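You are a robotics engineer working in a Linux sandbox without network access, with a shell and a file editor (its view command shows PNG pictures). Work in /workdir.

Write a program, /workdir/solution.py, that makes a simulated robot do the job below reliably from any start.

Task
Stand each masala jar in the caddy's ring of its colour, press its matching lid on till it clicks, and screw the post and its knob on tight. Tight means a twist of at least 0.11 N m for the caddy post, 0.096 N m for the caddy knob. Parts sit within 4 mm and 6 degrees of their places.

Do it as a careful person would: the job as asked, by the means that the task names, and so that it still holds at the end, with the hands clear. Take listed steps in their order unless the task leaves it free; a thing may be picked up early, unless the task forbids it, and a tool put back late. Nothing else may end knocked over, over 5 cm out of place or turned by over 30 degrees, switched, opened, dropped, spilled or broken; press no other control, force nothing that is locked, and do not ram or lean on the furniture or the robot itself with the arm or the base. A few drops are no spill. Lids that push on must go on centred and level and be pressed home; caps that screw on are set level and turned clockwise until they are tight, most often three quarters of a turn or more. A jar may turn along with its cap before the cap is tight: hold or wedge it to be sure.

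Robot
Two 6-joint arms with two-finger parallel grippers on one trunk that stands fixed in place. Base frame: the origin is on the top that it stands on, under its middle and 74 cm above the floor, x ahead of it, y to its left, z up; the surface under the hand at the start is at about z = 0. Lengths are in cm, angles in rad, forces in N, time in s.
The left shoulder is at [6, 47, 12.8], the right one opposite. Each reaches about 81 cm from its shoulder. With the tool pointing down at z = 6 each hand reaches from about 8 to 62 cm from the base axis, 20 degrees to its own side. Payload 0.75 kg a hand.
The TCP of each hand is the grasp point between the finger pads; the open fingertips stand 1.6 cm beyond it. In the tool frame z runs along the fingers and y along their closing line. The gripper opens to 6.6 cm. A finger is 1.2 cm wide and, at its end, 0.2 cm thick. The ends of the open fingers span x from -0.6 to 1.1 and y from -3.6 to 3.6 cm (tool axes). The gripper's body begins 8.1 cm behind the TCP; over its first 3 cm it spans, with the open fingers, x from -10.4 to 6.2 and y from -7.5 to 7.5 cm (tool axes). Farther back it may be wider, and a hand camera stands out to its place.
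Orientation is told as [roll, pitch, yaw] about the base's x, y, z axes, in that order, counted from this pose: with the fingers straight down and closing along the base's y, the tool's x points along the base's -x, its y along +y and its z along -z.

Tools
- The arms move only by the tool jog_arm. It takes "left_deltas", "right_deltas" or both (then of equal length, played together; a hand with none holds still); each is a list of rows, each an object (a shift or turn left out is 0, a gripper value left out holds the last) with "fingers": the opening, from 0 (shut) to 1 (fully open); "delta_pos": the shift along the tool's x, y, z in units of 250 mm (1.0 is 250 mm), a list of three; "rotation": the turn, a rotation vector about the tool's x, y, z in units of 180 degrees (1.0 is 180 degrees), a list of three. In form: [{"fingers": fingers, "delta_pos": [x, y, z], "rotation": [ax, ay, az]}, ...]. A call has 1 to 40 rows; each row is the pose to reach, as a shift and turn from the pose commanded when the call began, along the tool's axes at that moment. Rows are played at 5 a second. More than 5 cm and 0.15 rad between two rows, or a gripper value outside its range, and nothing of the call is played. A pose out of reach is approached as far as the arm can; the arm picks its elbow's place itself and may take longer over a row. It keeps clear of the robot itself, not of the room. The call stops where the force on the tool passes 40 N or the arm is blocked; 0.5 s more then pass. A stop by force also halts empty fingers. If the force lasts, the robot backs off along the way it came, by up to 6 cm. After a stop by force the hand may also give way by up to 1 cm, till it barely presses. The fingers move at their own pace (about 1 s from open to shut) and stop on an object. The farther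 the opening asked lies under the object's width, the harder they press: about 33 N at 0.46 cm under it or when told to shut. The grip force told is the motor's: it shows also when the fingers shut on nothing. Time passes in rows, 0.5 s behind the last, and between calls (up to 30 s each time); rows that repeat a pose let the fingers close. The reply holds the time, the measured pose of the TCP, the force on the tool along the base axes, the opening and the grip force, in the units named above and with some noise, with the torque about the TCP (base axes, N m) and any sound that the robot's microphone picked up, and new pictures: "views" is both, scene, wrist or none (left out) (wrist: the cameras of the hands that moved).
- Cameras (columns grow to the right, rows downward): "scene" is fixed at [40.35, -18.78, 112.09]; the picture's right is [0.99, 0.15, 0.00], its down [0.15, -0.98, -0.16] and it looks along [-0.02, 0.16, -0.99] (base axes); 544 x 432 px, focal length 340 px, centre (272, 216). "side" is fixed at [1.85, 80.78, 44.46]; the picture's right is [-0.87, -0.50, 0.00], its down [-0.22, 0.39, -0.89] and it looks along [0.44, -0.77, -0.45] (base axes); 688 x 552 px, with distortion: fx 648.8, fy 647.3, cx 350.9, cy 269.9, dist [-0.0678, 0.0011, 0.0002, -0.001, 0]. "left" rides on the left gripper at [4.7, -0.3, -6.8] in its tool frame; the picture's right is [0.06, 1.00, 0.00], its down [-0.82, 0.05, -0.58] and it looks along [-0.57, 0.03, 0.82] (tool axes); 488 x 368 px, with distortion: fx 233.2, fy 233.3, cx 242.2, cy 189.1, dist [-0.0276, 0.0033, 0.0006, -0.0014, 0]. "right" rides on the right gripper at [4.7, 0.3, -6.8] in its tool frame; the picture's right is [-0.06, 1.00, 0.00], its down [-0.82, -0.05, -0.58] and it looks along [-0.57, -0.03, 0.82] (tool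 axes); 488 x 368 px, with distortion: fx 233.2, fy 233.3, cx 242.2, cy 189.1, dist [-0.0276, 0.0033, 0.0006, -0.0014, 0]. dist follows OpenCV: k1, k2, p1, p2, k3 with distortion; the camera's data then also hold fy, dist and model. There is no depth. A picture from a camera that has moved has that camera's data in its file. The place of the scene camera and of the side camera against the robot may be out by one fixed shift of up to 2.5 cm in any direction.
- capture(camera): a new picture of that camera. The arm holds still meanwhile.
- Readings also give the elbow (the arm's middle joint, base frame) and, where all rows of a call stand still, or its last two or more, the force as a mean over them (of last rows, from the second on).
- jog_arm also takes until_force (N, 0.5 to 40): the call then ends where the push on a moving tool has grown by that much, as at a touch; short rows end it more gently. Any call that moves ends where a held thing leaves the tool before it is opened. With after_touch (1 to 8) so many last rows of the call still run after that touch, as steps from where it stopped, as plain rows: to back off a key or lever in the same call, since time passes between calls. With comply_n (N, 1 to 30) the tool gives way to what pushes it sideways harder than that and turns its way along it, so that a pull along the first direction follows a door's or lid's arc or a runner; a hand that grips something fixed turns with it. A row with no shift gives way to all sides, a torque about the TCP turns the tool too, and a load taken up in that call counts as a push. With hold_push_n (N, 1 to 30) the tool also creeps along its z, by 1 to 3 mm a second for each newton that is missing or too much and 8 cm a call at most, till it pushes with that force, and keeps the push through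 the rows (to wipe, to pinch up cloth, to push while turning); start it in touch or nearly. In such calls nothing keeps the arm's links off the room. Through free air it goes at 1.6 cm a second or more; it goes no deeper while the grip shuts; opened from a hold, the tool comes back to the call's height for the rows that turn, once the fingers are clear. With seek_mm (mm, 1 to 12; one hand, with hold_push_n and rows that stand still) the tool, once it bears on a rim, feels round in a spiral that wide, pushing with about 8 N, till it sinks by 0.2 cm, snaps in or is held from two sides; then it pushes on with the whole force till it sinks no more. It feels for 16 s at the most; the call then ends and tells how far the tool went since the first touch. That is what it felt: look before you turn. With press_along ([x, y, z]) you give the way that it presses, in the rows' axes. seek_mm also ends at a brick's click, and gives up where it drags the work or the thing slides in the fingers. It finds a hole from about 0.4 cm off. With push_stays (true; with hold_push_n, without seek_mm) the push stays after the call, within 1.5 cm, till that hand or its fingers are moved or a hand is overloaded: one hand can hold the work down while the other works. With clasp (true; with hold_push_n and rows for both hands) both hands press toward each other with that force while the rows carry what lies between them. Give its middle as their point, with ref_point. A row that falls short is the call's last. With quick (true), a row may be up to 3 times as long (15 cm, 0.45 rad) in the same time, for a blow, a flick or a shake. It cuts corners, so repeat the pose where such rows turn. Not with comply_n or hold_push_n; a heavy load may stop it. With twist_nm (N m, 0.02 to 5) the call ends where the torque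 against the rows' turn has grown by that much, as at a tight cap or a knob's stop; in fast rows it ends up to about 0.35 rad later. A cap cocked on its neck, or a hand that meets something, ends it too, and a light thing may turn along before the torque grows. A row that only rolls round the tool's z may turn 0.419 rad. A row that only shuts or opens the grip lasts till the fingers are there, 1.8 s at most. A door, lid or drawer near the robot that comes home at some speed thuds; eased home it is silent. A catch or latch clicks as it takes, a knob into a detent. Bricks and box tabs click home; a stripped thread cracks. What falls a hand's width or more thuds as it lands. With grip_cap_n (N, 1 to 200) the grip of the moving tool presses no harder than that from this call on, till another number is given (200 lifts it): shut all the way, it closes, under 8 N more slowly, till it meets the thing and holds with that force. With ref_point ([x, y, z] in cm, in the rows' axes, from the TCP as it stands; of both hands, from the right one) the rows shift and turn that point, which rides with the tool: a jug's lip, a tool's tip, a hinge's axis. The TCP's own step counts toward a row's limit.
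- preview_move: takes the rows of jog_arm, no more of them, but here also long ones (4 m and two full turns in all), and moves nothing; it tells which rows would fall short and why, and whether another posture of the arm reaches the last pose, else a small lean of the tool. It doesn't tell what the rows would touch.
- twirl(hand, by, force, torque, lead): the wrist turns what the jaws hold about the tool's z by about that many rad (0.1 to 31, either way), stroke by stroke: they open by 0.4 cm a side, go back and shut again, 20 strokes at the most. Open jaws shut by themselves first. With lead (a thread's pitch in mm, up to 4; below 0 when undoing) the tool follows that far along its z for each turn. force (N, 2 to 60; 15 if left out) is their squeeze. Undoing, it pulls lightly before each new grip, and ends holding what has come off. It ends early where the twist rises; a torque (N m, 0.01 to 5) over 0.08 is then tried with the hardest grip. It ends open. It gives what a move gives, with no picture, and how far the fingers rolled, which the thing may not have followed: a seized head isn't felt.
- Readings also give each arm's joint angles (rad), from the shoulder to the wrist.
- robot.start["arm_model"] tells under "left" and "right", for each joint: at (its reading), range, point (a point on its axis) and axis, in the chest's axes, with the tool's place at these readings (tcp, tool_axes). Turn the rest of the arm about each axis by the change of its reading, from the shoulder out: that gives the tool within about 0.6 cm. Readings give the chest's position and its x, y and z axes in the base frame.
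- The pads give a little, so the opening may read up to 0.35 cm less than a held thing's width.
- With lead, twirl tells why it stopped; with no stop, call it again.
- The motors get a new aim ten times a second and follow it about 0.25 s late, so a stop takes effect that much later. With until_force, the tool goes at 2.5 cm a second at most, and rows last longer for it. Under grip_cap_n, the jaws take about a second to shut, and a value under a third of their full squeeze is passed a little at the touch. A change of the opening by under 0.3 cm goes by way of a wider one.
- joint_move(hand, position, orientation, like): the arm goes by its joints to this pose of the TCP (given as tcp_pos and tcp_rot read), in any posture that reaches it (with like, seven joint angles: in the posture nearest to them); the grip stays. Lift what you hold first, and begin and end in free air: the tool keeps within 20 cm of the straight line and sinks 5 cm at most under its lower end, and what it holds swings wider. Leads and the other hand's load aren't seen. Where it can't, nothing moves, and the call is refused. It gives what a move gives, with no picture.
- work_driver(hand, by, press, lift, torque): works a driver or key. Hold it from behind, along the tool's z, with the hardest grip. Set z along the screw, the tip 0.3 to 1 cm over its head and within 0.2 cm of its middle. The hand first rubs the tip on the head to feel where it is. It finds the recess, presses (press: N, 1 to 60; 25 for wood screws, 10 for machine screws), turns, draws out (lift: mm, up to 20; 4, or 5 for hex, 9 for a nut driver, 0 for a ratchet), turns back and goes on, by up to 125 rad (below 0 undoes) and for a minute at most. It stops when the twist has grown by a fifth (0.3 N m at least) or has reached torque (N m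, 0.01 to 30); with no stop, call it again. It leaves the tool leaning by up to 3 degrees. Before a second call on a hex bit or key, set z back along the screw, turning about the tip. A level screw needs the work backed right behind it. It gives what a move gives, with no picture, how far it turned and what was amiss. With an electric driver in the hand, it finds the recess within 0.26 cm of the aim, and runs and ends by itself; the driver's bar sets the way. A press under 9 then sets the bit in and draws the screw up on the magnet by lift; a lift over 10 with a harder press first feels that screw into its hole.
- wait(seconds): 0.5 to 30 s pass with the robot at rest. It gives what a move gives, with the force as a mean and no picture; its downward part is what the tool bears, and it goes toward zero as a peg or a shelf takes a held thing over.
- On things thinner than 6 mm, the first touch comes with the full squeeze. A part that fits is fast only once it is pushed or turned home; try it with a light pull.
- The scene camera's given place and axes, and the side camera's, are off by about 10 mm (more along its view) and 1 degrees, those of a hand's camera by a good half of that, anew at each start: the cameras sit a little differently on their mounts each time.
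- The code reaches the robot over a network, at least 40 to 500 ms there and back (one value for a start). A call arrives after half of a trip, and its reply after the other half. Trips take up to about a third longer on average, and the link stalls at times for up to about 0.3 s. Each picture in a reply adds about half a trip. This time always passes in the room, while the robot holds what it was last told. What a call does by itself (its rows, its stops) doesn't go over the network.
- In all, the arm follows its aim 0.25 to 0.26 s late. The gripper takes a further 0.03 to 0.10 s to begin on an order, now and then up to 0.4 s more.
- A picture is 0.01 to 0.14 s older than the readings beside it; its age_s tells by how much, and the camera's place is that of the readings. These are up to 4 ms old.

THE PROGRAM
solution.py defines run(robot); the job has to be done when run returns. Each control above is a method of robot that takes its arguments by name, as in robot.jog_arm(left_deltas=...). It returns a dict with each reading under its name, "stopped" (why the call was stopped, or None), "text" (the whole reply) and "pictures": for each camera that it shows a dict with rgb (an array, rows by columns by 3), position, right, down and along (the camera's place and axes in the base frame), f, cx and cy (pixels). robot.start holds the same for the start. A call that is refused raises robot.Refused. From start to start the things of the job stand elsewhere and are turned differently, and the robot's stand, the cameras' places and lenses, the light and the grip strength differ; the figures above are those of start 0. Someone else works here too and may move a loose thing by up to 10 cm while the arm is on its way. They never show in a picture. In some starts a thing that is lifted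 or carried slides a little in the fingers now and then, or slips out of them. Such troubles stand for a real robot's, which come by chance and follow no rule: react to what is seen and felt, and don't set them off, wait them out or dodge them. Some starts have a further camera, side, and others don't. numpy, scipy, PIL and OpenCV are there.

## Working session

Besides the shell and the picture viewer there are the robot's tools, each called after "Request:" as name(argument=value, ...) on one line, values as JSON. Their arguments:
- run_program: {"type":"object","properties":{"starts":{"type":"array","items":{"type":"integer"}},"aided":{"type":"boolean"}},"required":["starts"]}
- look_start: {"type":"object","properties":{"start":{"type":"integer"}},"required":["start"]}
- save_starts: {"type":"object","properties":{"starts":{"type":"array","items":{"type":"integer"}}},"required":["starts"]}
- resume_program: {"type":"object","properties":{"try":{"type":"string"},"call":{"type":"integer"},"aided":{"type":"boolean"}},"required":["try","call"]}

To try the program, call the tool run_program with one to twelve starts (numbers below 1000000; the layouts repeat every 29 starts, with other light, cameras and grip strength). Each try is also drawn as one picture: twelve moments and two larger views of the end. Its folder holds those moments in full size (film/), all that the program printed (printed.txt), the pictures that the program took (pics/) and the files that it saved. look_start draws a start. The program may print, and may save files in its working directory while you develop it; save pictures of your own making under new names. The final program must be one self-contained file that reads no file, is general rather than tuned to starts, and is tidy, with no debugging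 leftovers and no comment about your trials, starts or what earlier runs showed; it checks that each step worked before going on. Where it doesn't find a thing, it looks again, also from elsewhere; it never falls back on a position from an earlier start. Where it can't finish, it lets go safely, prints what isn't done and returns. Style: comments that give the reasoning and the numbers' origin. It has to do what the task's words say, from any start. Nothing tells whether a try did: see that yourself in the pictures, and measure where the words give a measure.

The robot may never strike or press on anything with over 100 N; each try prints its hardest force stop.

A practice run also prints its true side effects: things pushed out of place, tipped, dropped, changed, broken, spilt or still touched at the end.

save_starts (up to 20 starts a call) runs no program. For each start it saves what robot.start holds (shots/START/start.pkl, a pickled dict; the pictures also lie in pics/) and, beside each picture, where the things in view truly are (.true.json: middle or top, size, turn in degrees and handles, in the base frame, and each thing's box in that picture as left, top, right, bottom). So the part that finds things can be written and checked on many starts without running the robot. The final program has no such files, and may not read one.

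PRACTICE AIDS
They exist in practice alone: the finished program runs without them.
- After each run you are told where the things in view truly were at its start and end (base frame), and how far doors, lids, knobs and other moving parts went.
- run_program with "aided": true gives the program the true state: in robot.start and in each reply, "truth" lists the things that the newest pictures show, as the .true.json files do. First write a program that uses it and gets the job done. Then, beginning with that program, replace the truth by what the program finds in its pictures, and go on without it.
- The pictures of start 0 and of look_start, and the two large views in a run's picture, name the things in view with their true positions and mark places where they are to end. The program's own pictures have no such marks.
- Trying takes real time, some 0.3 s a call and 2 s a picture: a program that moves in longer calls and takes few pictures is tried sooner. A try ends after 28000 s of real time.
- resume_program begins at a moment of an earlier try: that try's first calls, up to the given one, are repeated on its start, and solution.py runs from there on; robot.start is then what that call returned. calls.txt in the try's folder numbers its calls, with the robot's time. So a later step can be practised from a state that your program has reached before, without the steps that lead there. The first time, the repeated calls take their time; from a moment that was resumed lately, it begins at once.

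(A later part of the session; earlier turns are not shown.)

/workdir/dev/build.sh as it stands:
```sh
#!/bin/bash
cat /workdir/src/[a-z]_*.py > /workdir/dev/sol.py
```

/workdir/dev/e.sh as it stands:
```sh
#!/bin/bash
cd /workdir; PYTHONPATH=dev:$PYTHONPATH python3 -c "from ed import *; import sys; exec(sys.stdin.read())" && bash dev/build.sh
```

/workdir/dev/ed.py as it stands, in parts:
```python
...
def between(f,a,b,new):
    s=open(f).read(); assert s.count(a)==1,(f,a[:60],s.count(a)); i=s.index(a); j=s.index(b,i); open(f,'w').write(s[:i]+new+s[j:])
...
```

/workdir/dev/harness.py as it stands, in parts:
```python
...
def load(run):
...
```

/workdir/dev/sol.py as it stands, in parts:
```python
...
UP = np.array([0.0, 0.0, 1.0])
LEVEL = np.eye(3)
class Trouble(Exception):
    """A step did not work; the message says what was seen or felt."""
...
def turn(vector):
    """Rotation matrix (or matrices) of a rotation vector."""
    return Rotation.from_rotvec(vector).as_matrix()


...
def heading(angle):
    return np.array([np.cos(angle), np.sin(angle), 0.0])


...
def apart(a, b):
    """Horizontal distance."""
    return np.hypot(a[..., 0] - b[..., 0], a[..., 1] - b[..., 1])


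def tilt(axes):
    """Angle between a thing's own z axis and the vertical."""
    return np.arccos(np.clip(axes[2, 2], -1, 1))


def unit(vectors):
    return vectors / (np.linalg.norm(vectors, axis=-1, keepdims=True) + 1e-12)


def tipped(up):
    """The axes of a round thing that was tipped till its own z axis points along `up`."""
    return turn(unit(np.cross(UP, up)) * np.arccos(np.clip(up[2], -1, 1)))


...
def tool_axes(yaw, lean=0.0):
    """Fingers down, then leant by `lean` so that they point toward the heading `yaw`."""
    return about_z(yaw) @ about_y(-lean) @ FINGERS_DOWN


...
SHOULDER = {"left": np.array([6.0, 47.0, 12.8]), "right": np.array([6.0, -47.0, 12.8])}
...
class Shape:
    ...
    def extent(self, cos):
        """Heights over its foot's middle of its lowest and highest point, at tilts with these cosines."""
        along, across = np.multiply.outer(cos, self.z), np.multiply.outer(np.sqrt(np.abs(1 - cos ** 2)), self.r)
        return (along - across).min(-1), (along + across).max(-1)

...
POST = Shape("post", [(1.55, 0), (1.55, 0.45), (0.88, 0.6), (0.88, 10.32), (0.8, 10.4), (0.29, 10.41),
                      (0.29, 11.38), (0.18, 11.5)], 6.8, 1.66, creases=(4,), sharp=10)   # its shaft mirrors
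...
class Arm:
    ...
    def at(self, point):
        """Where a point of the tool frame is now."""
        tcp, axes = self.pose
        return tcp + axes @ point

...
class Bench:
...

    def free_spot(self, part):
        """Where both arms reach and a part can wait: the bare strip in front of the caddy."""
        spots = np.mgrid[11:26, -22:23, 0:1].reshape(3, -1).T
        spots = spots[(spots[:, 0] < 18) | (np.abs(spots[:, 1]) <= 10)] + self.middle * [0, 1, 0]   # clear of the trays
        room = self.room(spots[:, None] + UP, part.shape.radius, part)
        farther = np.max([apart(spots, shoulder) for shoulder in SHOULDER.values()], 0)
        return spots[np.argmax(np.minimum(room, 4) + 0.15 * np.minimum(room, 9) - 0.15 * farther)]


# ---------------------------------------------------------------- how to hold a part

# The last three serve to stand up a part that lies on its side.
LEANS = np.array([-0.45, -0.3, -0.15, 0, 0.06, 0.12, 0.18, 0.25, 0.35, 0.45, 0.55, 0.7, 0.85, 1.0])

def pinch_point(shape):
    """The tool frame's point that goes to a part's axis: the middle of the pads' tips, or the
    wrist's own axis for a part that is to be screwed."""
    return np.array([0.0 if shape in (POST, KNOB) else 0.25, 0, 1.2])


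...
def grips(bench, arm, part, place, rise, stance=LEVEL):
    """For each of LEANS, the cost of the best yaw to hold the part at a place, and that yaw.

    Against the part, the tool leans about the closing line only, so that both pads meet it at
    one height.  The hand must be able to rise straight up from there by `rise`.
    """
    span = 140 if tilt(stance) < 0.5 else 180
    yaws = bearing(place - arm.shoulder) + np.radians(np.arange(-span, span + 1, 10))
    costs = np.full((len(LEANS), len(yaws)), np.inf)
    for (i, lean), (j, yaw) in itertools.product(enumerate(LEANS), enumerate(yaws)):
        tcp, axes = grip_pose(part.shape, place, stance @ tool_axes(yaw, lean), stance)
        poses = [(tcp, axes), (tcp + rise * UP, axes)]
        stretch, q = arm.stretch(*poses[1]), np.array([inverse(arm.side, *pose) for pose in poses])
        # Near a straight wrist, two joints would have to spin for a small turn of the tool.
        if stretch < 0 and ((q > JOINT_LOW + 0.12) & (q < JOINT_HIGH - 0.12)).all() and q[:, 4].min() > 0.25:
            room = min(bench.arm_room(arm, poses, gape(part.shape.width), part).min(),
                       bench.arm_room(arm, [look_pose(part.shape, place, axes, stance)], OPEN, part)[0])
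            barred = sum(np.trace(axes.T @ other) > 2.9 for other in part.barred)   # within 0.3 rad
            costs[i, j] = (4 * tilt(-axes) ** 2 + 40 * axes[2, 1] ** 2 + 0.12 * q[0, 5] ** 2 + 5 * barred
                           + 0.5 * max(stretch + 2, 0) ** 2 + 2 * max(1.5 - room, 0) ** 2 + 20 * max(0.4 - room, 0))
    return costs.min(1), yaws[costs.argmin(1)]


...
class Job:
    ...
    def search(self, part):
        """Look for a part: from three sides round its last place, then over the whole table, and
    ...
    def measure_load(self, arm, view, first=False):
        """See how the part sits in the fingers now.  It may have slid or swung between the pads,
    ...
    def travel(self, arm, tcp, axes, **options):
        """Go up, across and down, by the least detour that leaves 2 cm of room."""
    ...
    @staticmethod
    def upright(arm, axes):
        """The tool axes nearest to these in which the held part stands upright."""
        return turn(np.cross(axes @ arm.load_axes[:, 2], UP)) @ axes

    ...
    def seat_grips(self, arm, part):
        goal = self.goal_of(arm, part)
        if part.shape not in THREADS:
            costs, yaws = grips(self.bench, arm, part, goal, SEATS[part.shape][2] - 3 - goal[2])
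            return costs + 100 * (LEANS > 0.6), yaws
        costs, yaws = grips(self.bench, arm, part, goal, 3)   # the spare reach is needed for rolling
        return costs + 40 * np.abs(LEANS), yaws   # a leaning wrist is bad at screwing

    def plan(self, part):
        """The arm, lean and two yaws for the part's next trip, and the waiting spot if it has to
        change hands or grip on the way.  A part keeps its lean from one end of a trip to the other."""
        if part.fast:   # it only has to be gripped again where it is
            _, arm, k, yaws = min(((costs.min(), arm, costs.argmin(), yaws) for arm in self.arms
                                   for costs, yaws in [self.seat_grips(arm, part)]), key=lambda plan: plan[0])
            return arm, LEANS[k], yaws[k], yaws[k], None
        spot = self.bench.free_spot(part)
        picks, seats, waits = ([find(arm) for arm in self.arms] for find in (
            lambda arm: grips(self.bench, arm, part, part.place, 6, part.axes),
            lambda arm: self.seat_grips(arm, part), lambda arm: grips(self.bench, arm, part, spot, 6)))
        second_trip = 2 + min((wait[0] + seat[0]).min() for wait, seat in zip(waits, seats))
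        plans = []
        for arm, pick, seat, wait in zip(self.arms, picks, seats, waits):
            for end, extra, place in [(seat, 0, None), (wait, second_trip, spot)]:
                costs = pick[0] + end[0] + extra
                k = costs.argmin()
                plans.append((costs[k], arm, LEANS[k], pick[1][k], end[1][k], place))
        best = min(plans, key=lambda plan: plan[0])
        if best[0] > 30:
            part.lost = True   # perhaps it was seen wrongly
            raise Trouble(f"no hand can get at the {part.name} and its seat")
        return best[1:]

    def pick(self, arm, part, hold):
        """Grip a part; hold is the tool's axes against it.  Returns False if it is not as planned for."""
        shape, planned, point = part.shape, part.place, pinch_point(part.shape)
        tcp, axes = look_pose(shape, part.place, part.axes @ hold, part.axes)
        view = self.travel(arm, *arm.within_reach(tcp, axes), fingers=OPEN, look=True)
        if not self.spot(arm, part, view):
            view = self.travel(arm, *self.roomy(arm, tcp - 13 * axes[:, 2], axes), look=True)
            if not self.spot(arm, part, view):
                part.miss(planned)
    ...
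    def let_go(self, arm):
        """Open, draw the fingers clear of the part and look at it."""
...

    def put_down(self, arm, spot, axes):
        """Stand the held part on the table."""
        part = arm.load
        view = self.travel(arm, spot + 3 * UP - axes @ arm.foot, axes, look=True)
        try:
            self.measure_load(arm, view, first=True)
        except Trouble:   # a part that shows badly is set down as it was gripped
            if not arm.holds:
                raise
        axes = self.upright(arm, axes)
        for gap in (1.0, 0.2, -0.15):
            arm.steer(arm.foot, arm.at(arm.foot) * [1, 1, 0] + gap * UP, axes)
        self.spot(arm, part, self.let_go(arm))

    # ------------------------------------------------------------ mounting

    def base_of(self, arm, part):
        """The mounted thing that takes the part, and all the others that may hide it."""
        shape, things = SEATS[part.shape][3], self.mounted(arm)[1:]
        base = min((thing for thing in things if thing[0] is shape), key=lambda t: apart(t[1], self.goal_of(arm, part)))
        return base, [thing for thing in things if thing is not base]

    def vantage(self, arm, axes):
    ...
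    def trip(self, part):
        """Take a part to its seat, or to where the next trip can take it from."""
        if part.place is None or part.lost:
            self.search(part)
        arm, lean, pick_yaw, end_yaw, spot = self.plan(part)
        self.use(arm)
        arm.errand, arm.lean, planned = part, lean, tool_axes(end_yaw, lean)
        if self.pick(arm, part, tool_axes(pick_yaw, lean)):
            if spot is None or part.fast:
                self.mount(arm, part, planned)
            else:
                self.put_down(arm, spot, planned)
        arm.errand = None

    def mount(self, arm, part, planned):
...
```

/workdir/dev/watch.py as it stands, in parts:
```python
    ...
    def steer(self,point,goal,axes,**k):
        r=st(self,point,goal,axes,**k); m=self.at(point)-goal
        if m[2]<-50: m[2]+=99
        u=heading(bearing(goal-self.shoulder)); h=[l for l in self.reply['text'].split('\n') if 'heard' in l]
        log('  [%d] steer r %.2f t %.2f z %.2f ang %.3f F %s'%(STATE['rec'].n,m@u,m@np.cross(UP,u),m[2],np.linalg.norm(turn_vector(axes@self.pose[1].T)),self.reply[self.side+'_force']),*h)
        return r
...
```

```bash
cd /workdir; for f in $(grep -l "left the tool" runs/0[3-5]*/printed.txt); do d=$(dirname $f); echo "== $d: $(tail -1 $f)"; [ -f $d/replies.txt ] && grep "left the tool" $d/replies.txt | cut -c1-200; [ -f $d/detail.txt ] && grep -B25 -A8 "TROUBLE in trip.*left the tool" $d/detail.txt | grep "trip [a-z]\|plan [lr]\|middle" | grep -v TROUBLE | cut -c1-150; done; sed -n 391,396p runs/059_start1025/replies.txt | cut -c1-300; grep -h "heard" runs/059_start1025/replies.txt | tail -3 | cut -c1-300
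```

```text
== runs/030_start101: Not done: red jar, orange jar, red lid, orange lid.
388 t=751.8 put_down jog_arm {'right_deltas': 18, 'views': 'wrist'} | [10.06, -7.05, 9.37] [0.044, -0.023, 1.419] F[-0.4, -1.1, -1.0] T[0.02, 0.02, 0.0] w0.0 g25.7 | stopped in row 18 (right hand): th
== runs/038_start113: Not done: purple lid.
314 t=667.4 bring_over jog_arm {'right_deltas': 3, 'views': 'wrist'} | [40.04, -14.52, 12.93] [-0.047, -0.007, 0.715] F[-0.9, -0.6, -0.2] T[0.09, -0.06, -0.01] w0.01 g25.7 | stopped in row 1 (right ha
[305 t=644.8] trip purple lid
  plan right lean 0.00 yaws -0.41 0.75 from [ 23.583 -58.676   0.2  ] wait None
[317 t=671.4] trip purple lid
[352 t=801.1] trip purple lid
== runs/040_start118: Not done: blue jar, red jar, green jar, blue lid, red lid, white lid, pink lid, green lid, purple lid, yellow lid, knob.
379 t=842.9 put_down jog_arm {'left_deltas': 13, 'views': 'wrist'} | [21.92, -1.21, 11.38] [-0.043, -0.091, -1.28] F[-0.1, 5.5, -0.3] T[-0.09, 0.16, -0.01] w0.01 g25.7 | stopped in row 9 (left hand): 
715 t=1661.1 put_down jog_arm {'right_deltas': 19, 'views': 'wrist'} | [34.48, -5.9, 20.04] [0.124, -0.688, 1.423] F[-1.1, -4.6, -1.9] T[0.09, 0.02, 0.06] w0.0 g25.7 | stopped in row 10 (right hand): 
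[30 t=87.2] trip red jar
[30 t=87.2] plan red jar
  plan right lean 0.35 yaws 0.50 0.87 from [ 47.044 -24.667   0.2  ] wait None
[43 t=116.2] trip red jar
     middle [46.896 -0.539  5.014] tilt 149 true [46.0, -0.1, 4.4] tilt 0
[47 t=132.4] plan red jar
[47 t=132.4] trip red jar
[47 t=132.4] plan red jar
[47 t=132.4] trip blue jar
  plan right lean 0.25 yaws 1.25 0.77 from [ 14.721 -20.404   0.2  ] wait None
[61 t=166.0] trip blue jar
     middle [48.997 -5.172  1.681] tilt 34 true [46.1, -0.1, 4.4] tilt 0
  plan right lean -0.45 yaws 1.13 -1.33 from [49.857 -3.601 -0.971] wait None
[76 t=197.7] trip blue jar
     middle [48.856 -5.525  1.08 ] tilt 21 true [46.0, 0.1, 4.4] tilt 0
[79 t=209.2] trip white jar
  plan left lean 0.06 yaws -1.12 -0.92 from [15.966 26.217  0.2  ] wait None
[93 t=240.7] trip white jar
     middle [39.367  3.293  4.918] tilt 9 true [39.6, 2.6, 4.4] tilt 0
  plan left lean 0.18 yaws -1.26 -0.92 from [39.29   3.796  1.758] wait None
[112 t=279.4] trip pink jar
  plan right lean 0.00 yaws 1.18 0.88 from [ 27.153 -60.541   0.2  ] wait None
[126 t=310.7] trip pink jar
     middle [32.904  0.73   4.806] tilt 8 true [33.1, 0.1, 4.4] tilt 0
  plan right lean 0.00 yaws 1.06 0.88 from [32.982  1.156  1.635] wait None
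[149 t=363.6] trip yellow jar
  plan left lean 0.00 yaws -0.73 -1.34 from [38.658 17.573  0.2  ] wait [17.    -0.066  0.   ]
[162 t=389.4] trip yellow jar
     middle [19.204 -9.895  2.702] tilt 88 true [19.2, -9.9, 2.7] tilt 88
  plan right lean 0.85 yaws -1.35 0.82 from [18.417 -6.796  2.582] wait [17.    -0.066  0.   ]
[198 t=465.6] trip green jar
  plan left lean 0.18 yaws 0.02 -1.49 from [40.459 47.828  0.2  ] wait None
[210 t=487.4] trip green jar
     middle [26.212 54.771 13.635] tilt 43 true [21.0, 66.1, 2.7] tilt 88
  plan left lean 0.35 yaws -0.93 -1.49 from [24.955 56.546 11.289] wait None
[225 t=539.4] trip green jar
  plan left lean 1.00 yaws 3.65 -2.74 from [23.633 67.456  2.416] wait [17.    -0.066  0.   ]
[232 t=550.7] trip purple jar
  plan left lean 0.00 yaws -0.44 -1.34 from [37.938 31.98   0.2  ] wait [17.    -0.066  0.   ]
[250 t=584.8] trip purple jar
[268 t=617.9] trip orange jar
  plan right lean 0.00 yaws 0.26 0.20 from [ 42.072 -37.454   0.2  ] wait None
[279 t=636.7] trip orange jar
     middle [ 40.314 -31.63    3.566] tilt 0 true [39.9, -32.0, 3.6] tilt 0
  plan right lean 0.00 yaws 0.42 0.20 from [ 40.314 -31.63    0.366] wait None
  plan left lean 1.00 yaws 3.95 -2.74 from [24.185 66.154  2.397] wait [17.    -0.066  0.   ]
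[335 t=758.5] trip white lid
  plan right lean 0.25 yaws 0.58 0.98 from [ 38.52  -25.732   0.2  ] wait None
[349 t=789.1] trip white lid
     middle [39.427  2.846  8.907] tilt 0 true [39.6, 2.5, 8.6] tilt 0
  plan left lean 0.12 yaws -0.92 -0.92 from [39.427  2.846  7.407] wait None
[382 t=846.1] trip pink lid
  plan left lean 0.00 yaws -0.57 -1.05 from [26.772 33.781  0.2  ] wait None
[393 t=865.4] trip pink lid
     middle [32.102 27.741 -0.041] tilt 171 true [32.7, 27.6, 2.2] tilt 5
[396 t=876.7] trip pink lid
[396 t=876.7] trip yellow lid
  plan right lean 0.00 yaws -0.26 0.71 from [ 39.585 -55.924   0.2  ] wait None
[409 t=908.3] trip yellow lid
     middle [ 51.016 -15.387   3.413] tilt 28 true [51.4, -17.1, 1.4] tilt 151
  plan right lean -0.30 yaws -0.97 -0.68 from [ 51.318 -16.034   2.095] wait None
[424 t=949.4] trip purple lid
  plan right lean 0.00 yaws 0.74 0.76 from [ 27.864 -27.153   0.2  ] wait None
[436 t=975.5] trip purple lid
     middle [35.343 -5.629  2.368] tilt 151 true [35.5, -6.0, 2.6] tilt 150
[439 t=986.8] trip purple lid
[439 t=986.8] trip orange lid
  plan left lean 0.00 yaws -0.20 -1.28 from [24.971 43.146  0.2  ] wait [12.    -4.066  0.   ]
[451 t=1014.2] trip orange lid
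     middle [31.278 16.04   3.738] tilt 65 true [31.6, 15.7, 3.9] tilt 63
  plan right lean 0.70 yaws -0.36 1.08 from [30.378 17.062  3.108] wait [12.    -4.066  0.   ]
[532 t=1276.1] trip purple lid
[532 t=1276.1] trip purple lid
[532 t=1276.1] trip post
  plan left lean 0.00 yaws -0.30 -1.36 from [46.761 34.349  0.2  ] wait [16.    -0.066  0.   ]
[550 t=1337.8] trip post
[700 t=1630.3] trip knob
  plan right lean 0.70 yaws 1.31 1.69 from [ 65.523 -30.977   0.2  ] wait [17.    -0.066  0.   ]
[704 t=1639.1] trip knob
  plan right lean 0.70 yaws 1.31 1.69 from [ 65.523 -30.977   0.2  ] wait [17.    -0.066  0.   ]
[718 t=1664.3] trip knob
== runs/040_start119: Not done: blue jar, pink jar, blue lid, red lid, white lid, pink lid, green lid, orange lid, post, knob.
746 t=1448.1 bring_over jog_arm {'left_deltas': 11, 'views': 'wrist'} | [26.64, -1.2, 19.67] [-0.01, 0.024, -0.965] F[5.7, -11.7, 3.6] T[0.16, 0.06, 0.03] w0.0 g22.2 | stopped in row 9 (left hand): th
922 t=1682.7 find_thread jog_arm {'left_deltas': 3, 'views': 'wrist'} | [41.34, 5.58, 10.02] [-0.004, 0.014, -0.84] F[1.3, 0.5, -0.8] T[0.07, -0.04, 0.02] w0.0 g22.6 | stopped in row 2 (left hand): th
[30 t=82.2] trip blue jar
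  plan right lean 0.55 yaws 0.55 0.87 from [ 36.563 -34.901   0.2  ] wait None
[42 t=107.2] trip blue jar
     middle [49.743  3.239  1.672] tilt 35 true [39.7, 6.7, 5.1] tilt 27
  plan left lean -0.30 yaws -0.97 1.66 from [50.808  1.73  -0.94 ] wait None
  plan left lean -0.45 yaws -0.96 -3.05 from [50.935  1.775 -0.982] wait None
[67 t=163.3] trip yellow jar
  plan left lean 0.45 yaws -0.24 -1.06 from [61.608 33.102  0.2  ] wait None
[79 t=181.3] trip yellow jar
     middle [41.236 24.24   2.876] tilt 88 true [40.8, 24.0, 3.1] tilt 88
  plan left lean 0.85 yaws -2.07 -1.95 from [42.777 27.042  2.746] wait [13.    -1.141  0.   ]
[118 t=251.5] trip red jar
[118 t=251.5] plan red jar
  plan right lean 0.00 yaws 0.62 1.42 from [ 47.75  -17.001   0.2  ] wait [13.    -1.141  0.   ]
[136 t=277.8] trip red jar
[156 t=310.0] trip purple jar
  plan left lean 0.45 yaws -0.53 -0.47 from [38.013 28.154  0.2  ] wait None
[174 t=339.5] trip purple jar
[209 t=397.3] trip orange jar
  plan right lean 0.00 yaws 0.45 0.14 from [ 47.75  -26.696   0.2  ] wait None
[220 t=413.7] trip orange jar
     middle [ 47.739 -26.547   3.532] tilt 0 true [46.9, -27.0, 3.6] tilt 0
  plan right lean 0.00 yaws 0.46 0.14 from [ 47.739 -26.547   0.332] wait None
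[245 t=454.5] trip green jar
  plan left lean 0.00 yaws 0.28 -1.05 from [39.154 56.697  0.2  ] wait None
[259 t=480.4] trip green jar
     middle [31.13   3.779  4.52 ] tilt 0 true [30.6, 3.4, 4.4] tilt 0
  plan left lean 0.00 yaws -1.04 -1.05 from [31.13   3.779  1.32 ] wait None
[281 t=518.5] trip white jar
  plan left lean 0.00 yaws -0.17 -0.79 from [48.288 39.571  0.2  ] wait None
[294 t=540.8] trip white jar
     middle [51.284  3.859  8.831] tilt 34 true [46.1, 9.8, 4.4] tilt 0
  plan left lean -0.15 yaws -0.58 -0.79 from [52.769  2.89   6.167] wait None
[355 t=648.4] trip pink jar
  plan right lean 0.35 yaws 0.03 1.12 from [ 35.071 -46.088   0.2  ] wait None
[367 t=670.5] trip pink jar
     middle [33.428  8.013  6.17 ] tilt 37 true [30.6, 3.4, 4.4] tilt 0
  plan left lean 0.35 yaws -1.97 -1.28 from [34.307  9.739  3.623] wait None
[504 t=952.2] trip pink jar
[504 t=952.2] trip pink jar
[504 t=952.2] trip yellow lid
  plan right lean 0.25 yaws 0.75 0.83 from [ 27.986 -26.696   0.2  ] wait None
[516 t=976.8] trip yellow lid
     middle [41.529 -4.643  9.169] tilt 0 true [40.9, -5.0, 9.1] tilt 0
  plan right lean 0.25 yaws 0.87 0.83 from [41.529 -4.643  7.669] wait None
[552 t=1049.8] trip red lid
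[552 t=1049.8] plan red lid
  plan left lean 0.00 yaws -0.80 -0.74 from [27.737 24.729  0.2  ] wait None
[564 t=1071.5] trip red lid
     middle [44.175 21.325  1.415] tilt 141 true [46.2, -2.9, 8.6] tilt 0
[567 t=1082.1] plan red lid
[567 t=1082.1] trip red lid
[567 t=1082.1] plan red lid
[567 t=1082.1] trip purple lid
  plan right lean 0.00 yaws 1.21 0.88 from [ 15.679 -21.103   0.2  ] wait None
[579 t=1110.1] trip purple lid
     middle [34.152  0.924  9.145] tilt 0 true [33.6, 0.7, 9.1] tilt 0
  plan right lean 0.12 yaws 1.04 0.88 from [34.152  0.924  7.645] wait None
[598 t=1154.9] trip orange lid
  plan left lean 0.06 yaws -0.44 -1.06 from [15.559 33.102  0.2  ] wait None
[610 t=1177.9] trip orange lid
     middle [38.605  2.351  0.991] tilt 164 true [37.6, 1.7, 3.4] tilt 13
[613 t=1188.4] trip orange lid
[613 t=1188.4] trip green lid
  plan right lean 0.12 yaws 0.26 1.11 from [ 45.513 -36.392   0.2  ] wait None
[626 t=1217.2] trip green lid
     middle [31.349  3.221  4.969] tilt 152 true [36.1, 0.8, 5.0] tilt 92
[630 t=1232.7] trip green lid
[630 t=1232.7] trip white lid
  plan left lean 0.00 yaws -1.26 -0.79 from [18.223  8.365  0.2  ] wait None
[641 t=1256.8] trip white lid
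     middle [44.663 15.365  2.024] tilt 125 true [44.2, 15.1, 2.1] tilt 123
[644 t=1267.8] trip white lid
[644 t=1267.8] trip white lid
[644 t=1267.8] trip post
  plan left lean 0.00 yaws -0.30 -0.90 from [23.931 41.474  0.2  ] wait None
[655 t=1312.2] trip post
     middle [23.874 41.404  6.134] tilt 0 
  plan left lean 0.00 yaws -0.30 -0.90 from [23.874 41.404  0.384] wait None
[737 t=1432.9] trip post
  plan left lean 0.00 yaws -1.36 -0.90 from [15.849  0.069 -0.06 ] wait None
[749 t=1450.9] trip post
     middle [15.387 -0.042  6.101] tilt 0 
  plan left lean 0.00 yaws -1.37 -0.90 from [15.387 -0.042  0.351] wait None
[925 t=1685.3] trip post
     middle [42.583 -4.269 -0.42 ] tilt 158 
== runs/044_start124: Not done: green lid, yellow lid, post, knob.
234 t=442.6 press_lid jog_arm {'right_deltas': 1} | [44.02, -4.14, 12.07] [-0.011, 0.321, -1.274] F[-4.2, -3.6, -0.9] T[0.12, -0.06, -0.04] w0.01 g26.0 | heard: snap / stopped in row 1 (right hand): t
266 t=496.8 put_down jog_arm {'right_deltas': 14, 'views': 'wrist'} | [15.77, -0.02, 11.2] [0.049, -0.126, 1.314] F[0.1, -4.4, -1.7] T[0.1, 0.02, -0.02] w0.0 g25.8 | stopped in row 11 (right hand): th
466 t=847.5 put_down jog_arm {'right_deltas': 2} | [16.74, 2.02, 5.11] [0.068, -0.672, 1.271] F[0.8, 3.4, 1.6] T[-0.04, 0.01, -0.05] w0.0 g26.0 | stopped in row 2 (right hand): the held thing left the
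[221 t=414.6] trip yellow lid
  plan right lean -0.30 yaws 1.46 -1.24 from [  7.878 -29.558   0.2  ] wait None
[237 t=445.4] trip yellow lid
     middle [43.577 -3.196  8.61 ] tilt 0 
  plan right lean 0.18 yaws 0.86 0.86 from [43.577 -3.196  7.11 ] wait None
== runs/046_start128: []
352 t=650.5 recover jog_arm {'left_deltas': 2} | [11.5, 37.06, 16.2] [-0.014, 0.222, -1.051] F[1.4, -1.4, 0.7] T[0.1, 0.07, -0.01] w0.01 g25.0 | stops so far: 1, the hardest at 40 N / stopped in row 2
== runs/049_start129: Not done: blue lid.
[258 t=524.7] trip red lid
[258 t=524.7] plan red lid
  plan left lean 0.06 yaws -1.03 -0.87 from [22.533 19.641  0.2  ] wait None
[274 t=550.3] trip red lid
[274 t=550.3] plan red lid
  plan left lean 0.06 yaws -0.87 -0.87 from [41.39   5.09   7.244] wait None
== runs/049_start130: Done: jars, lids, post and knob are in place.
[230 t=409.6] trip yellow lid
  plan right lean 0.25 yaws 0.30 0.83 from [ 37.039 -37.296   0.2  ] wait None
[246 t=436.4] trip yellow lid
  plan right lean 0.25 yaws 0.83 0.83 from [46.165 -3.335  7.04 ] wait None
== runs/049_start153: Done: jars, lids, post and knob are in place.
[210 t=436.1] trip yellow lid
  plan right lean -0.30 yaws 1.49 2.96 from [  7.344 -29.835   0.2  ] wait None
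[226 t=468.2] trip yellow lid
  plan right lean 0.18 yaws 0.86 0.86 from [43.454 -3.184  7.024] wait None
== runs/049_start155: Done: jars, lids, post and knob are in place.
[212 t=413.2] trip yellow lid
  plan right lean 0.18 yaws -0.02 0.86 from [ 41.067 -47.748   0.2  ] wait None
[232 t=445.1] trip yellow lid
  plan right lean 0.18 yaws 0.86 0.86 from [44.384 -2.379  7.151] wait None
== runs/049_start157: Done: jars, lids, post and knob are in place.
330 t=602.2 bring_over jog_arm {'right_deltas': 18, 'views': 'wrist'} | [31.63, -57.06, 9.83] [0.009, -0.028, 0.021] F[4.3, -2.6, -0.5] T[0.14, 0.05, -0.03] w0.0 g26.1 | stopped in row 8 (right hand):
[248 t=460.4] trip white lid
  plan right lean 0.00 yaws 1.03 1.03 from [32.671 -2.845  7.13 ] wait None
[323 t=586.8] trip purple lid
  plan right lean 0.00 yaws -0.50 0.80 from [ 16.008 -63.403   0.2  ] wait None
[333 t=605.3] trip purple lid
     middle [ 15.945 -63.392   1.632] tilt 0 
  plan right lean 0.00 yaws -0.50 0.80 from [ 15.945 -63.392   0.132] wait None
== runs/050_start205: Done: jars, lids, post and knob are in place.
388 t=684.6 bring_over jog_arm {'right_deltas': 16, 'views': 'wrist'} | [17.96, -1.19, 20.45] [0.049, 0.047, 1.31] F[0.6, 9.4, 2.1] T[-0.15, -0.18, 0.03] w0.0 g21.4 | stopped in row 8 (right hand): th
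[380 t=665.3] trip post
  plan right lean 0.00 yaws 1.36 0.89 from [15.98  -0.284 -0.164] wait None
[391 t=687.6] trip post
     middle [15.992 -0.724  5.849] tilt 0 
  plan right lean 0.00 yaws 1.36 0.89 from [15.992 -0.724  0.099] wait None
== runs/052_start1004: Done: jars, lids, post and knob are in place.
== runs/052_start1007: Done: jars, lids, post and knob are in place.
== runs/057_start1017: Done: jars, lids, post and knob are in place.
335 t=688.8 put_down jog_arm {'left_deltas': 18, 'views': 'wrist'} | [26.39, 8.79, 9.03] [-0.044, -0.009, -1.101] F[2.8, -4.4, 0.1] T[0.07, 0.15, 0.0] w0.0 g25.8 | stopped in row 13 (left hand): the h
[327 t=670.2] trip orange lid
  plan left lean 0.00 yaws -0.20 -1.34 from [24.81  43.127  0.2  ] wait [17.    -0.158  0.   ]
[338 t=692.3] trip orange lid
     middle [27.745 13.158  1.903] tilt 0 
  plan right lean 0.35 yaws 1.22 0.90 from [27.745 13.158  0.403] wait None
== runs/059_start1025: Not done: post, knob.
392 t=750.9 put_down jog_arm {'left_deltas': 30, 'views': 'wrist'} | [62.93, 33.83, 25.96] [0.016, -0.426, -0.599] F[-4.8, 0.6, -3.9] T[-0.03, 0.08, -0.02] w0.02 g25.5 | stopped in row 8 (left hand): 
[382 t=731.3] trip post
  plan left lean 0.45 yaws -0.57 -1.38 from [66.484 33.467  0.2  ] wait [15.     0.046  0.   ]
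[395 t=754.4] trip post
     middle [69.791 39.405  1.4  ] tilt 94 
390 t=745.4 pick jog_arm {'left_deltas': 1} | [66.13, 33.28, 7.69] [0.021, -0.441, -0.616] F[-9.1, 0.8, -0.8] T[-0.03, -0.14, 0.04] w3.69 g0.1 | 
391 t=746.6 pick jog_arm {'left_deltas': 1} | [66.08, 33.24, 7.68] [0.019, -0.438, -0.616] F[-7.7, 1.0, -0.3] T[0.02, -0.12, 0.03] w1.62 g32.5 | 
392 t=750.9 put_down jog_arm {'left_deltas': 30, 'views': 'wrist'} | [62.93, 33.83, 25.96] [0.016, -0.426, -0.599] F[-4.8, 0.6, -3.9] T[-0.03, 0.08, -0.02] w0.02 g25.5 | stopped in row 8 (left hand): the held thing left the tool; the commanded pose is now the measured one
393 t=751.9 recover jog_arm {'left_deltas': 1} | [63.19, 33.77, 26.0] [0.016, -0.426, -0.6] F[-9.8, 1.8, -4.2] T[0.0, -0.15, 0.03] w0.02 g25.6 | 
394 t=753.3 recover jog_arm {'left_deltas': 1} | [63.19, 33.76, 26.0] [0.016, -0.426, -0.6] F[1.1, 0.9, 0.7] T[0.0, 0.07, -0.04] w1.3 g0.0 | 
395 t=754.4 recover jog_arm {'left_deltas': 2} | [63.45, 33.73, 26.0] [0.014, -0.426, -0.599] F[-10.2, 1.2, -4.2] T[0.0, -0.14, 0.02] w1.3 g0.0 | 
337 t=641.2 press_lid jog_arm {'left_deltas': 1} | [28.44, 3.74, 9.83] [0.014, -0.019, -1.12] F[-0.2, 1.8, 12.4] T[0.05, -0.09, -0.05] w1.38 g33.4 | heard: snap
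366 t=700.4 press_lid jog_arm {'left_deltas': 1} | [37.88, 12.6, 9.98] [0.031, -0.005, -0.855] F[1.9, -2.2, 8.2] T[0.02, 0.07, -0.01] w1.37 g32.9 | heard: snap
380 t=727.3 press_lid jog_arm {'left_deltas': 1} | [31.63, 9.96, 10.1] [0.012, -0.005, -0.996] F[1.3, -2.5, 12.4] T[0.23, 0.17, -0.01] w1.35 g33.2 | heard: snap
```

View /workdir/runs/059_start1025/ov/400_loc.jpg

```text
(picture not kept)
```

```bash
cd /workdir; grep -n "trip orange lid" runs/059_start1026/detail.txt; n=$(grep -n "trip orange lid" runs/059_start1026/detail.txt | head -1 | cut -d: -f1); sed -n "$n,+150p" runs/059_start1026/detail.txt | cut -c1-170 | awk '/trip [a-z]* lid/ && !/orange/ {exit} {print}' | awk '/\] pick/{p=0} /\] bring_over|\] trip/{p=1} /\] put_down/{p=0} p' | head -120
```

```text
448:[286 t=574.2] trip orange lid
487:[316 t=625.2] trip orange lid
518:[339 t=667.7] trip orange lid
[286 t=574.2] trip orange lid
[286 t=574.2] plan orange lid
  plan left lean 0.12 yaws -0.04 -1.07 from [35.678 45.865  0.2  ] wait None
[293 t=590.4] bring_over left 
  [294] load: d [ 0.056  0.011 -0.061] turn [-0.255 -0.866  0.   ] foot [0.506 0.011 2.988] at [40.088  1.072 14.015]
  [294] fit fit_caddy: d [ 0.013 -0.018  0.059] turn [-0.   -0.    0.11] sup 0.70 n 307
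  [294] fit bring_over: d [ 0.162  0.177 -0.005] turn [0. 0. 0.] sup 0.71 n 40
  [296] steer r 0.00 t 0.10 z -0.02 ang 0.007 F [6.1, -11.4, 0.3]
  [296] load: d [-0.04   0.015 -0.1  ] turn [-0.562  2.436  0.   ] foot [0.466 0.027 2.888] at [33.877 -2.881  8.899]
  [296] fit fit_caddy: d [ 0.001 -0.027 -0.091] turn [-0.   -0.   -0.05] sup 0.65 n 202
  [297] steer r 0.03 t -0.15 z 0.01 ang 0.014 F [5.6, -10.5, 1.3]
  [298] steer r -0.00 t 0.08 z -0.06 ang 0.014 F [4.5, -9.3, 1.6]
[298 t=602.0] press_lid left  
  [299] steer r 0.03 t 0.05 z 0.47 ang 0.005 F [4.9, -8.4, 2.7]
  [300] steer r 0.12 t -0.03 z 0.44 ang 0.009 F [4.6, -8.0, 5.2]
  [301] steer r 0.21 t -0.02 z 0.46 ang 0.020 F [3.3, -7.1, 6.8]
  [302] steer r 0.17 t 0.01 z 0.51 ang 0.019 F [0.8, -1.2, 6.8]
  [303] steer r 0.00 t 0.00 z 0.51 ang 0.013 F [-1.7, 4.3, 5.6]
  [304] steer r 0.01 t 0.01 z 0.47 ang 0.010 F [-0.7, 0.7, 10.9]
  [305] steer r 0.11 t 0.01 z 0.46 ang 0.021 F [1.5, -2.7, 16.2]
  [306] steer r 0.11 t -0.00 z 0.48 ang 0.022 F [-1.1, 2.2, 15.0]
  [307] steer r 0.15 t -0.03 z 0.47 ang 0.015 F [-3.0, 4.3, 18.1]
  [308] steer r 0.18 t -0.02 z 0.45 ang 0.018 F [2.2, -2.3, 27.2]
  TROUBLE in press_lid the orange lid did not click
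  TROUBLE in trip the orange lid did not click
[308 t=612.3] recover
[316 t=625.2] trip orange lid
[316 t=625.2] plan orange lid
  plan right lean 0.00 yaws 1.45 1.01 from [12.193  4.173 -0.094] wait None
[323 t=644.6] bring_over right 
  [324] load: d [-0.01   0.021  0.044] turn [-0.347 -0.569 -0.   ] foot [0.292 0.021 3.122] at [41.738 -7.265 12.448]
  [324] fit fit_caddy: d [0.039 0.007 0.048] turn [0.    0.    0.001] sup 0.79 n 207
  [324] fit bring_over: d [ 0.003  0.046 -0.01 ] turn [-0. -0.  0.] sup 0.72 n 53
  [326] steer r -0.08 t -0.05 z -0.12 ang 0.007 F [5.4, 8.7, 1.1]
  [326] load: d [ 0.008 -0.016 -0.01 ] turn [0.004 0.017 0.   ] foot [0.3   0.005 3.111] at [33.575 -3.256  8.533]
  [326] fit fit_caddy: d [0.048 0.154 0.008] turn [-0.     0.     0.127] sup 0.76 n 257
  [327] steer r -0.03 t -0.08 z 0.59 ang 0.004 F [2.3, 4.4, 0.9]
[327 t=654.2] press_lid right  
  [328] steer r 0.11 t -0.03 z 0.50 ang 0.013 F [2.5, 5.0, 5.0]
  [329] steer r 0.25 t 0.04 z 0.45 ang 0.025 F [3.5, 5.3, 8.8]
  [330] steer r 0.23 t 0.06 z 0.50 ang 0.027 F [1.7, 1.5, 8.1]
  [331] steer r -0.01 t 0.09 z 0.49 ang 0.013 F [-1.6, -2.6, 9.9]
  [332] steer r 0.07 t 0.09 z 0.45 ang 0.017 F [2.1, 2.6, 14.6]
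  [333] steer r 0.09 t -0.03 z 0.28 ang 0.010 F [-1.2, -3.1, 16.2]
  [334] steer r 0.18 t -0.05 z 0.43 ang 0.014 F [2.1, 3.4, 21.4]
  [335] steer r 0.17 t -0.03 z 0.38 ang 0.024 F [1.2, 3.5, 25.9]
  [336] steer r 0.15 t 0.01 z 0.49 ang 0.024 F [0.1, 0.4, 27.1]
  TROUBLE in press_lid the orange lid did not click
  TROUBLE in trip the orange lid did not click
[336 t=663.1] recover
[339 t=667.7] trip orange lid
[339 t=667.7] plan orange lid
  plan right lean 0.00 yaws 1.01 1.01 from [33.628 -3.057  7.052] wait None
```

```bash
cd /workdir; sed -n 334,341p runs/059_start1026/replies.txt | cut -c1-260; cat > tmp/p10.py <<'EOF'
import glob,re,numpy as np
np.set_printoptions(precision=1,suppress=True,linewidth=220)
for d in sorted(glob.glob('/workdir/runs/05[179]*/detail.txt')):
    out=[]; cur=None
    for l in open(d):
        if re.match(r'\[\d+ t=.*press_lid',l): cur=[]; continue
        if cur is not None:
            m=re.search(r'steer r (\S+) t (\S+) z (\S+) ang (\S+) F \[(.*?)\](.*)',l)
            if m and not (cur and cur[-1][2]): cur.append((float(m[5].split(',')[2]),float(m[1]),'snap' in m[6]))
            elif not m:
                if cur: out.append('%s%2.0f(%d)'%('' if cur[-1][2] else '!',max(c[0] for c in cur),len(cur)))
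                cur=None
    print(d.split('/')[-2],' '.join(out))
EOF
python3 tmp/p10.py
```

```text
333 t=660.1 press_lid jog_arm {'right_deltas': 1} | [33.48, -2.47, 10.91] [-0.037, -0.012, 0.993] F[-1.2, -3.1, 16.2] T[0.17, 0.2, -0.04] w1.37 g33.6 | 
334 t=661.1 press_lid jog_arm {'right_deltas': 1} | [33.54, -2.41, 10.84] [-0.037, -0.016, 0.995] F[2.1, 3.4, 21.4] T[-0.1, 0.4, -0.05] w1.38 g32.9 | 
335 t=662.2 press_lid jog_arm {'right_deltas': 1} | [33.5, -2.43, 10.72] [-0.037, -0.026, 0.991] F[1.2, 3.5, 25.9] T[-0.09, 0.42, -0.05] w1.41 g33.3 | 
336 t=663.1 press_lid jog_arm {'right_deltas': 1} | [33.46, -2.43, 10.71] [-0.037, -0.026, 0.99] F[0.1, 0.4, 27.1] T[-0.01, 0.33, -0.02] w1.41 g33.3 | 
337 t=664.1 recover jog_arm {'right_deltas': 1} | [33.32, -2.42, 10.3] [-0.037, -0.017, 0.99] F[-0.5, -0.6, 25.5] T[-0.01, 0.33, 0.0] w1.34 g32.7 | heard: snap
338 t=666.3 recover jog_arm {'right_deltas': 1} | [33.79, -2.65, 10.43] [-0.04, -0.021, 0.981] F[1.6, 0.5, 3.0] T[-0.07, 0.08, 0.02] w3.14 g0.0 | right hand out of reach, approached as far as the arm can: row 1 (row 1: the arm can't take that pose from this po
339 t=667.7 recover jog_arm {'right_deltas': 3} | [33.34, -3.44, 15.83] [-0.037, 0.006, 0.981] F[1.2, 1.2, -2.3] T[0.08, -0.1, 0.0] w3.13 g0.0 | 
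340 t=669.7 pick jog_arm {'right_deltas': 2} | [32.92, -4.2, 17.22] [-0.037, 0.007, 0.981] F[0.7, 1.8, -3.0] T[0.12, -0.1, 0.02] w3.13 g0.0 | 
051_start206  9(4) 10(5) 15(7)  8(4) 10(2)  3(2)  8(3)  6(2)
051_start207  4(2)  2(2)  7(5) 10(4) 14(6)  6(5) 12(3) 10(2)
051_start208  8(2)  7(6)  2(2)  6(3) 13(5) 10(3) 23(9)  1(2)
051_start209  4(2)  7(5)  8(5)  5(3) 18(8) 12(5) 15(3) 11(2)
051_start210  7(6)  6(5)  8(2)  5(2)  8(5) 13(3)  8(3)  9(2)
051_start211  2(2)  4(3)  9(4)  6(3)  3(1)  5(2)  8(2)  9(2)
051_start212 12(6)  9(6)  8(6) 16(7)  5(3)  7(4)  8(3)  7(2)
051_start213  2(2) 15(7)  8(3) 16(6) 15(7)  8(2) 12(3) 11(2)
051_start214  4(2) 14(7)  5(3) 12(3)  7(6) 16(8)  6(2)  4(2)
051_start215 !28(9)  6(3)  7(3) 12(3)  5(2)  8(2) 12(2)  6(2) 13(2)
051_start216  9(3)  9(4)  9(2)  9(2)  6(3)  4(2) 13(3)  8(5)
051_start217  9(7)  2(2)  6(5)  5(3)  4(3)  2(2) 11(3) 12(3)
057_start1002  5(3)  8(5)  2(2)  4(3)  7(4)  6(5)  9(2)  4(1)
057_start1005 16(5)  4(2) 12(7)  9(7)  5(2) 10(2)  7(2) 11(2)
057_start1012  4(2)  8(6) 11(6)  3(2)  5(4)  7(2) 11(3)  6(2)
057_start1013  4(3)  7(4)  8(6) 11(2)  4(2) 11(5) 13(3) 10(2)
057_start1014  6(3)  6(5)  4(3) 11(6)  3(2)  4(2) 10(2) 11(2)
057_start1015  6(6)  1(2)  6(5)  6(5)  6(3) 13(2) 16(3)
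057_start1016  8(2) 13(6)  6(5)  5(2)  6(2)  6(2)  8(2)  2(2)
057_start1017  3(2)  5(3)  3(1)  8(5)  4(2)  6(2) 11(2)  8(2)
057_start1018  5(3) !30(11)  4(3)  5(2) 14(5)  6(6)  6(5) 13(3)  6(3)
057_start1019  3(2)  6(5) 14(6)  5(3)  6(3)  9(7) 17(6) 14(2)
057_start1020  2(2)  5(2) 15(7)  5(3)  4(2) 12(4)  6(4)  7(2)
057_start1021  3(2)  5(3) 14(7)  3(2)  2(2)  3(2)  9(2)  9(2)
059_start1022 11(6)  3(2)  4(3)  6(3)  9(2) 14(2) 10(3) 11(3)
059_start1023  2(2)  4(3) 10(5)  6(3) 20(8)  2(2) 12(3) 14(2)
059_start1024  8(2) 12(6)  6(3)  3(2)  7(6)  6(4) 10(2)  6(2)
059_start1025  5(5)  2(2) 11(6)  9(6) 15(7) 12(5) 10(3) 12(2)
059_start1026  5(2)  9(7)  6(3)  8(2) !27(10) !27(9)  4(2) 11(2) 17(4)
059_start1027 11(7)  4(2)  8(2)  5(3) 13(2) 13(2)  7(2) 12(2)
059_start1028 10(7)  3(2) 20(8)  4(1) 16(9)  4(2) 12(2) 11(7)
059_start1029  6(2)  4(5)  3(2)  6(3)  8(5) 21(10)  4(2)  4(2)
059_start1030  9(8)  8(6)  4(3)  7(2) 11(5)  8(3)  5(3) 12(7)
059_start1031  6(3)  5(2) 17(6) 12(4)  8(5)  6(3) 20(5) 13(2)
059_start1032  3(2)  9(7)  5(6)  8(4)  8(3)  8(2)  2(2)  9(2)
059_start1033  7(4)  3(2)  5(5)  3(2)  5(3)  7(3)  6(2)  9(2)
```

```bash
cd /workdir; rm -rf tmp/src_059; cp -r src tmp/src_059; dev/e.sh <<'EOF'
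between(F,'    def free_spot(self, part):','\n\n# ---------------------------------------------------------------- how to hold','''    def free_spot(self, part, stance=LEVEL):
        """Where both arms reach and a part can wait with these axes: the bare strip in front of the caddy."""
        spots = np.mgrid[11:26, -22:23, 0:1].reshape(3, -1).T
        spots = spots[(spots[:, 0] < 18) | (np.abs(spots[:, 1]) <= 10)] + self.middle * [0, 1, 0]   # clear of the trays
        along = np.outer([-0.5, 0, 0.5], part.shape.height * stance[:, 2] * [1, 1, 0])
        room = self.room(spots[:, None] + along + UP, part.shape.radius, part)
        farther = np.max([apart(spots, shoulder) for shoulder in SHOULDER.values()], 0)
        spot = spots[np.argmax(np.minimum(room, 4) + 0.15 * np.minimum(room, 9) - 0.15 * farther)]
        return spot + along[0] - part.shape.extent(stance[2, 2])[0] * UP
''')
between(F,'# The last three serve','\n\ndef pinch_point','''# The tool's leans against a part's axis.  The large ones serve for a part that has fallen over.
LEANS = np.array([-2.2, -1.9, -1.6, -1.3, -1.0, -0.85, -0.7, -0.45, -0.3, -0.15, 0,
                  0.06, 0.12, 0.18, 0.25, 0.35, 0.45, 0.55, 0.7, 0.85, 1.0, 1.3, 1.6, 1.9, 2.2])
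# A part waits upright.  One that cannot be stood up where it fell is first laid down pointing at an arm.
STANCES = (LEVEL, tipped(heading(np.pi / 2)), tipped(heading(-np.pi / 2)))
''')
sub(F,'''        poses = [(tcp, axes), (tcp + rise * UP, axes)]
''','''        if tilt(-axes) > 1.05:   # the gripper's body would come down to the table
            continue
        poses = [(tcp, axes), (tcp + rise * UP, axes)]
''')
sub(G,"return costs + 100 * (LEANS > 0.6), yaws","return costs + 100 * (np.abs(LEANS) > 0.6), yaws")
between(G,'    def plan(self, part):','    def pick(self','''    def waiting(self, arm, part, stance):
        """The grips for a part that waits with these axes, and its pose there."""
        spot = self.bench.free_spot(part, stance)
        return *grips(self.bench, arm, part, spot, 6, stance), (spot, stance)

    def plan(self, part):
        """The arm, lean and two yaws for the part's next trip, and the pose in which it waits if it
        has to change hands or grip on the way.  A part keeps its lean from one end of a trip to the other."""
        ends = {arm: [(*self.seat_grips(arm, part), None)] for arm in self.arms}
        if part.fast:   # it only has to be gripped again where it is
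            arm = min(ends, key=lambda arm: ends[arm][0][0].min())
            costs, yaws, _ = ends[arm][0]
            return arm, LEANS[costs.argmin()], yaws[costs.argmin()], yaws[costs.argmin()], None
        for stance in STANCES[:1] if part.stands else STANCES:
            waits = {arm: self.waiting(arm, part, stance) for arm in self.arms}
            onward = 2 + min((waits[arm][0] + end[0]).min() for arm in self.arms for end in ends[arm])
            for arm, (costs, yaws, rest) in waits.items():
                ends[arm].append((costs + onward, yaws, rest))
        plans = []
        for arm in self.arms:
            pick_costs, pick_yaws = grips(self.bench, arm, part, part.place, 6, part.axes)
            for costs, yaws, rest in ends[arm]:
                k = (pick_costs + costs).argmin()
                plans.append((pick_costs[k] + costs[k], arm, LEANS[k], pick_yaws[k], yaws[k], rest))
        best = min(plans, key=lambda plan: plan[0])
        if best[0] > (30 if part.stands else 45):   # the hand leans at both ends of the trips that stand it up
            part.lost = True   # perhaps it was seen wrongly
            raise Trouble(f"no hand can get at the {part.name} and its seat")
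        return best[1:]

''')
sub(G,'''    def upright(arm, axes):
        """The tool axes nearest to these in which the held part stands upright."""
        return turn(np.cross(axes @ arm.load_axes[:, 2], UP)) @ axes''','''    def righted(arm, axes, up=UP):
        """The tool axes nearest to these in which the held part's axis points along `up`."""
        return turn(np.cross(axes @ arm.load_axes[:, 2], up)) @ axes''')
between(G,'    def put_down(self','    # ------------------------------------------------------------ mounting','''    def put_down(self, arm, spot, stance, hold):
        """Set the held part down on the table; hold is the tool's axes against it."""
        part, axes = arm.load, stance @ hold
        view = self.travel(arm, spot + 3 * UP - axes @ arm.foot, axes, look=True)
        try:
            self.measure_load(arm, view, first=True)
        except Trouble:   # a part that shows badly is set down as it was gripped
            if not arm.holds:
                raise
        axes = self.righted(arm, axes, stance[:, 2])
        for gap in (1.0, 0.2, -0.15):
            arm.steer(arm.foot, np.r_[arm.at(arm.foot)[:2], spot[2] + gap], axes)
        part.axes = stance
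        self.spot(arm, part, self.let_go(arm))

''')
sub(G,"axes = self.upright(arm, axes)\n        if arm.stretch","axes = self.righted(arm, axes)\n        if arm.stretch")
sub(G,'''        arm, lean, pick_yaw, end_yaw, spot = self.plan(part)''','''        arm, lean, pick_yaw, end_yaw, rest = self.plan(part)''')
sub(G,'''            if spot is None or part.fast:
                self.mount(arm, part, planned)
            else:
                self.put_down(arm, spot, planned)''','''            if rest is None or part.fast:
                self.mount(arm, part, planned)
            else:
                self.put_down(arm, *rest, planned)''')
sub(G,'''                spot = self.bench.free_spot(part)
                yaw = grips(self.bench, arm, part, spot, 6)[1][np.abs(LEANS - arm.lean).argmin()]
                self.put_down(arm, spot, tool_axes(yaw, arm.lean))''','''                k = np.abs(LEANS - arm.lean).argmin()
                _, yaws, rest = min((self.waiting(arm, part, stance) for stance in (
                    STANCES[:1] if abs(arm.lean) <= 1 else STANCES[1:])), key=lambda wait: wait[0][k])
                self.put_down(arm, *rest, tool_axes(yaws[k], arm.lean))''')
EOF
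grep -n "upright(" src/*.py
cat > tmp/p11.py <<'EOF'
import sys; sys.path.insert(0,'/workdir/dev')
from watch import *
job=pickle.load(open('/workdir/runs/059_start1025/state_395.pkl','rb')); bench=job.bench; print(bench.wall)
part=bench.part(POST); up=unit(np.array([.57,.82,-.07])); part.axes=tipped(up); part.place=np.array([69.79,39.4,1.2])-5.75*up
t=time.time(); c,y=grips(bench,job.arms[0],part,part.place,6,part.axes); print(np.c_[LEANS,c,y].T,time.time()-t)
t=time.time()
try: print(job.plan(part))
except Trouble as e: print(e)
print(time.time()-t)
for st in STANCES:
    for arm in job.arms: w=job.waiting(arm,part,st); print(arm.side,w[2][0],w[0])
EOF
python3 tmp/p11.py
```

```text
74.05989890675446
[[-2.2   -1.9   -1.6   -1.3   -1.    -0.85  -0.7   -0.45  -0.3   -0.15   0.     0.06   0.12   0.18   0.25   0.35   0.45   0.55   0.7    0.85   1.     1.3    1.6    1.9    2.2  ]
 [51.421 26.786 40.116 58.511    inf    inf    inf    inf    inf    inf    inf    inf    inf    inf    inf    inf    inf    inf    inf    inf    inf 81.82  38.785 29.495 22.348]
 [-2.819 -2.644 -2.819 -2.993 -3.342 -3.342 -3.342 -3.342 -3.342 -3.342 -3.342 -3.342 -3.342 -3.342 -3.342 -3.342 -3.342 -3.342 -3.342 -3.342 -3.342  0.148  0.323  0.497  0.672]] 0.07331538200378418
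(<sol.Arm object at 0x7fd16c84f8c0>, np.float64(2.2), np.float64(0.6719885359711014), np.float64(-1.7048122598523752), (array([15.   ,  5.796,  1.55 ]), array([[ 1.,  0.,  0.],
       [ 0.,  0., -1.],
       [-0.,  1.,  0.]])))
3.1150035858154297
left [15.     0.046  0.   ] [  inf   inf   inf   inf 5.752 3.108 2.25  0.863 0.36  0.09  0.    0.014 0.058 0.13  0.25  0.49  0.81  1.21  2.034 3.287 4.663   inf   inf   inf   inf]
right [15.     0.046  0.   ] [  inf   inf   inf   inf 4.117 3.06  2.185 0.879 0.36  0.09  0.    0.014 0.058 0.13  0.25  0.49  0.81  1.21  2.034 3.285 4.557   inf   inf   inf   inf]
left [15.    -5.704  1.55 ] [   inf  0.852  0.312  0.974  2.475  6.269  8.442    inf    inf    inf    inf    inf    inf    inf    inf    inf    inf 91.915 33.656  4.831  2.481  1.68   3.223  4.381    inf]
right [15.    -5.704  1.55 ] [3.935 2.065 2.572 3.454   inf   inf   inf   inf   inf   inf   inf   inf   inf   inf   inf   inf   inf   inf   inf   inf   inf 0.892 0.52  1.445 4.558]
left [15.     5.796  1.55 ] [3.925 2.068 2.564 3.445   inf   inf   inf   inf   inf   inf   inf   inf   inf   inf   inf   inf   inf   inf   inf   inf   inf 0.895 0.524 1.449 4.55 ]
right [15.     5.796  1.55 ] [   inf  0.853  0.313  0.976  2.476  6.251  8.424    inf    inf    inf    inf    inf    inf    inf    inf    inf    inf 91.941 33.633  4.827  2.485  1.682  3.218  4.375    inf]
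```

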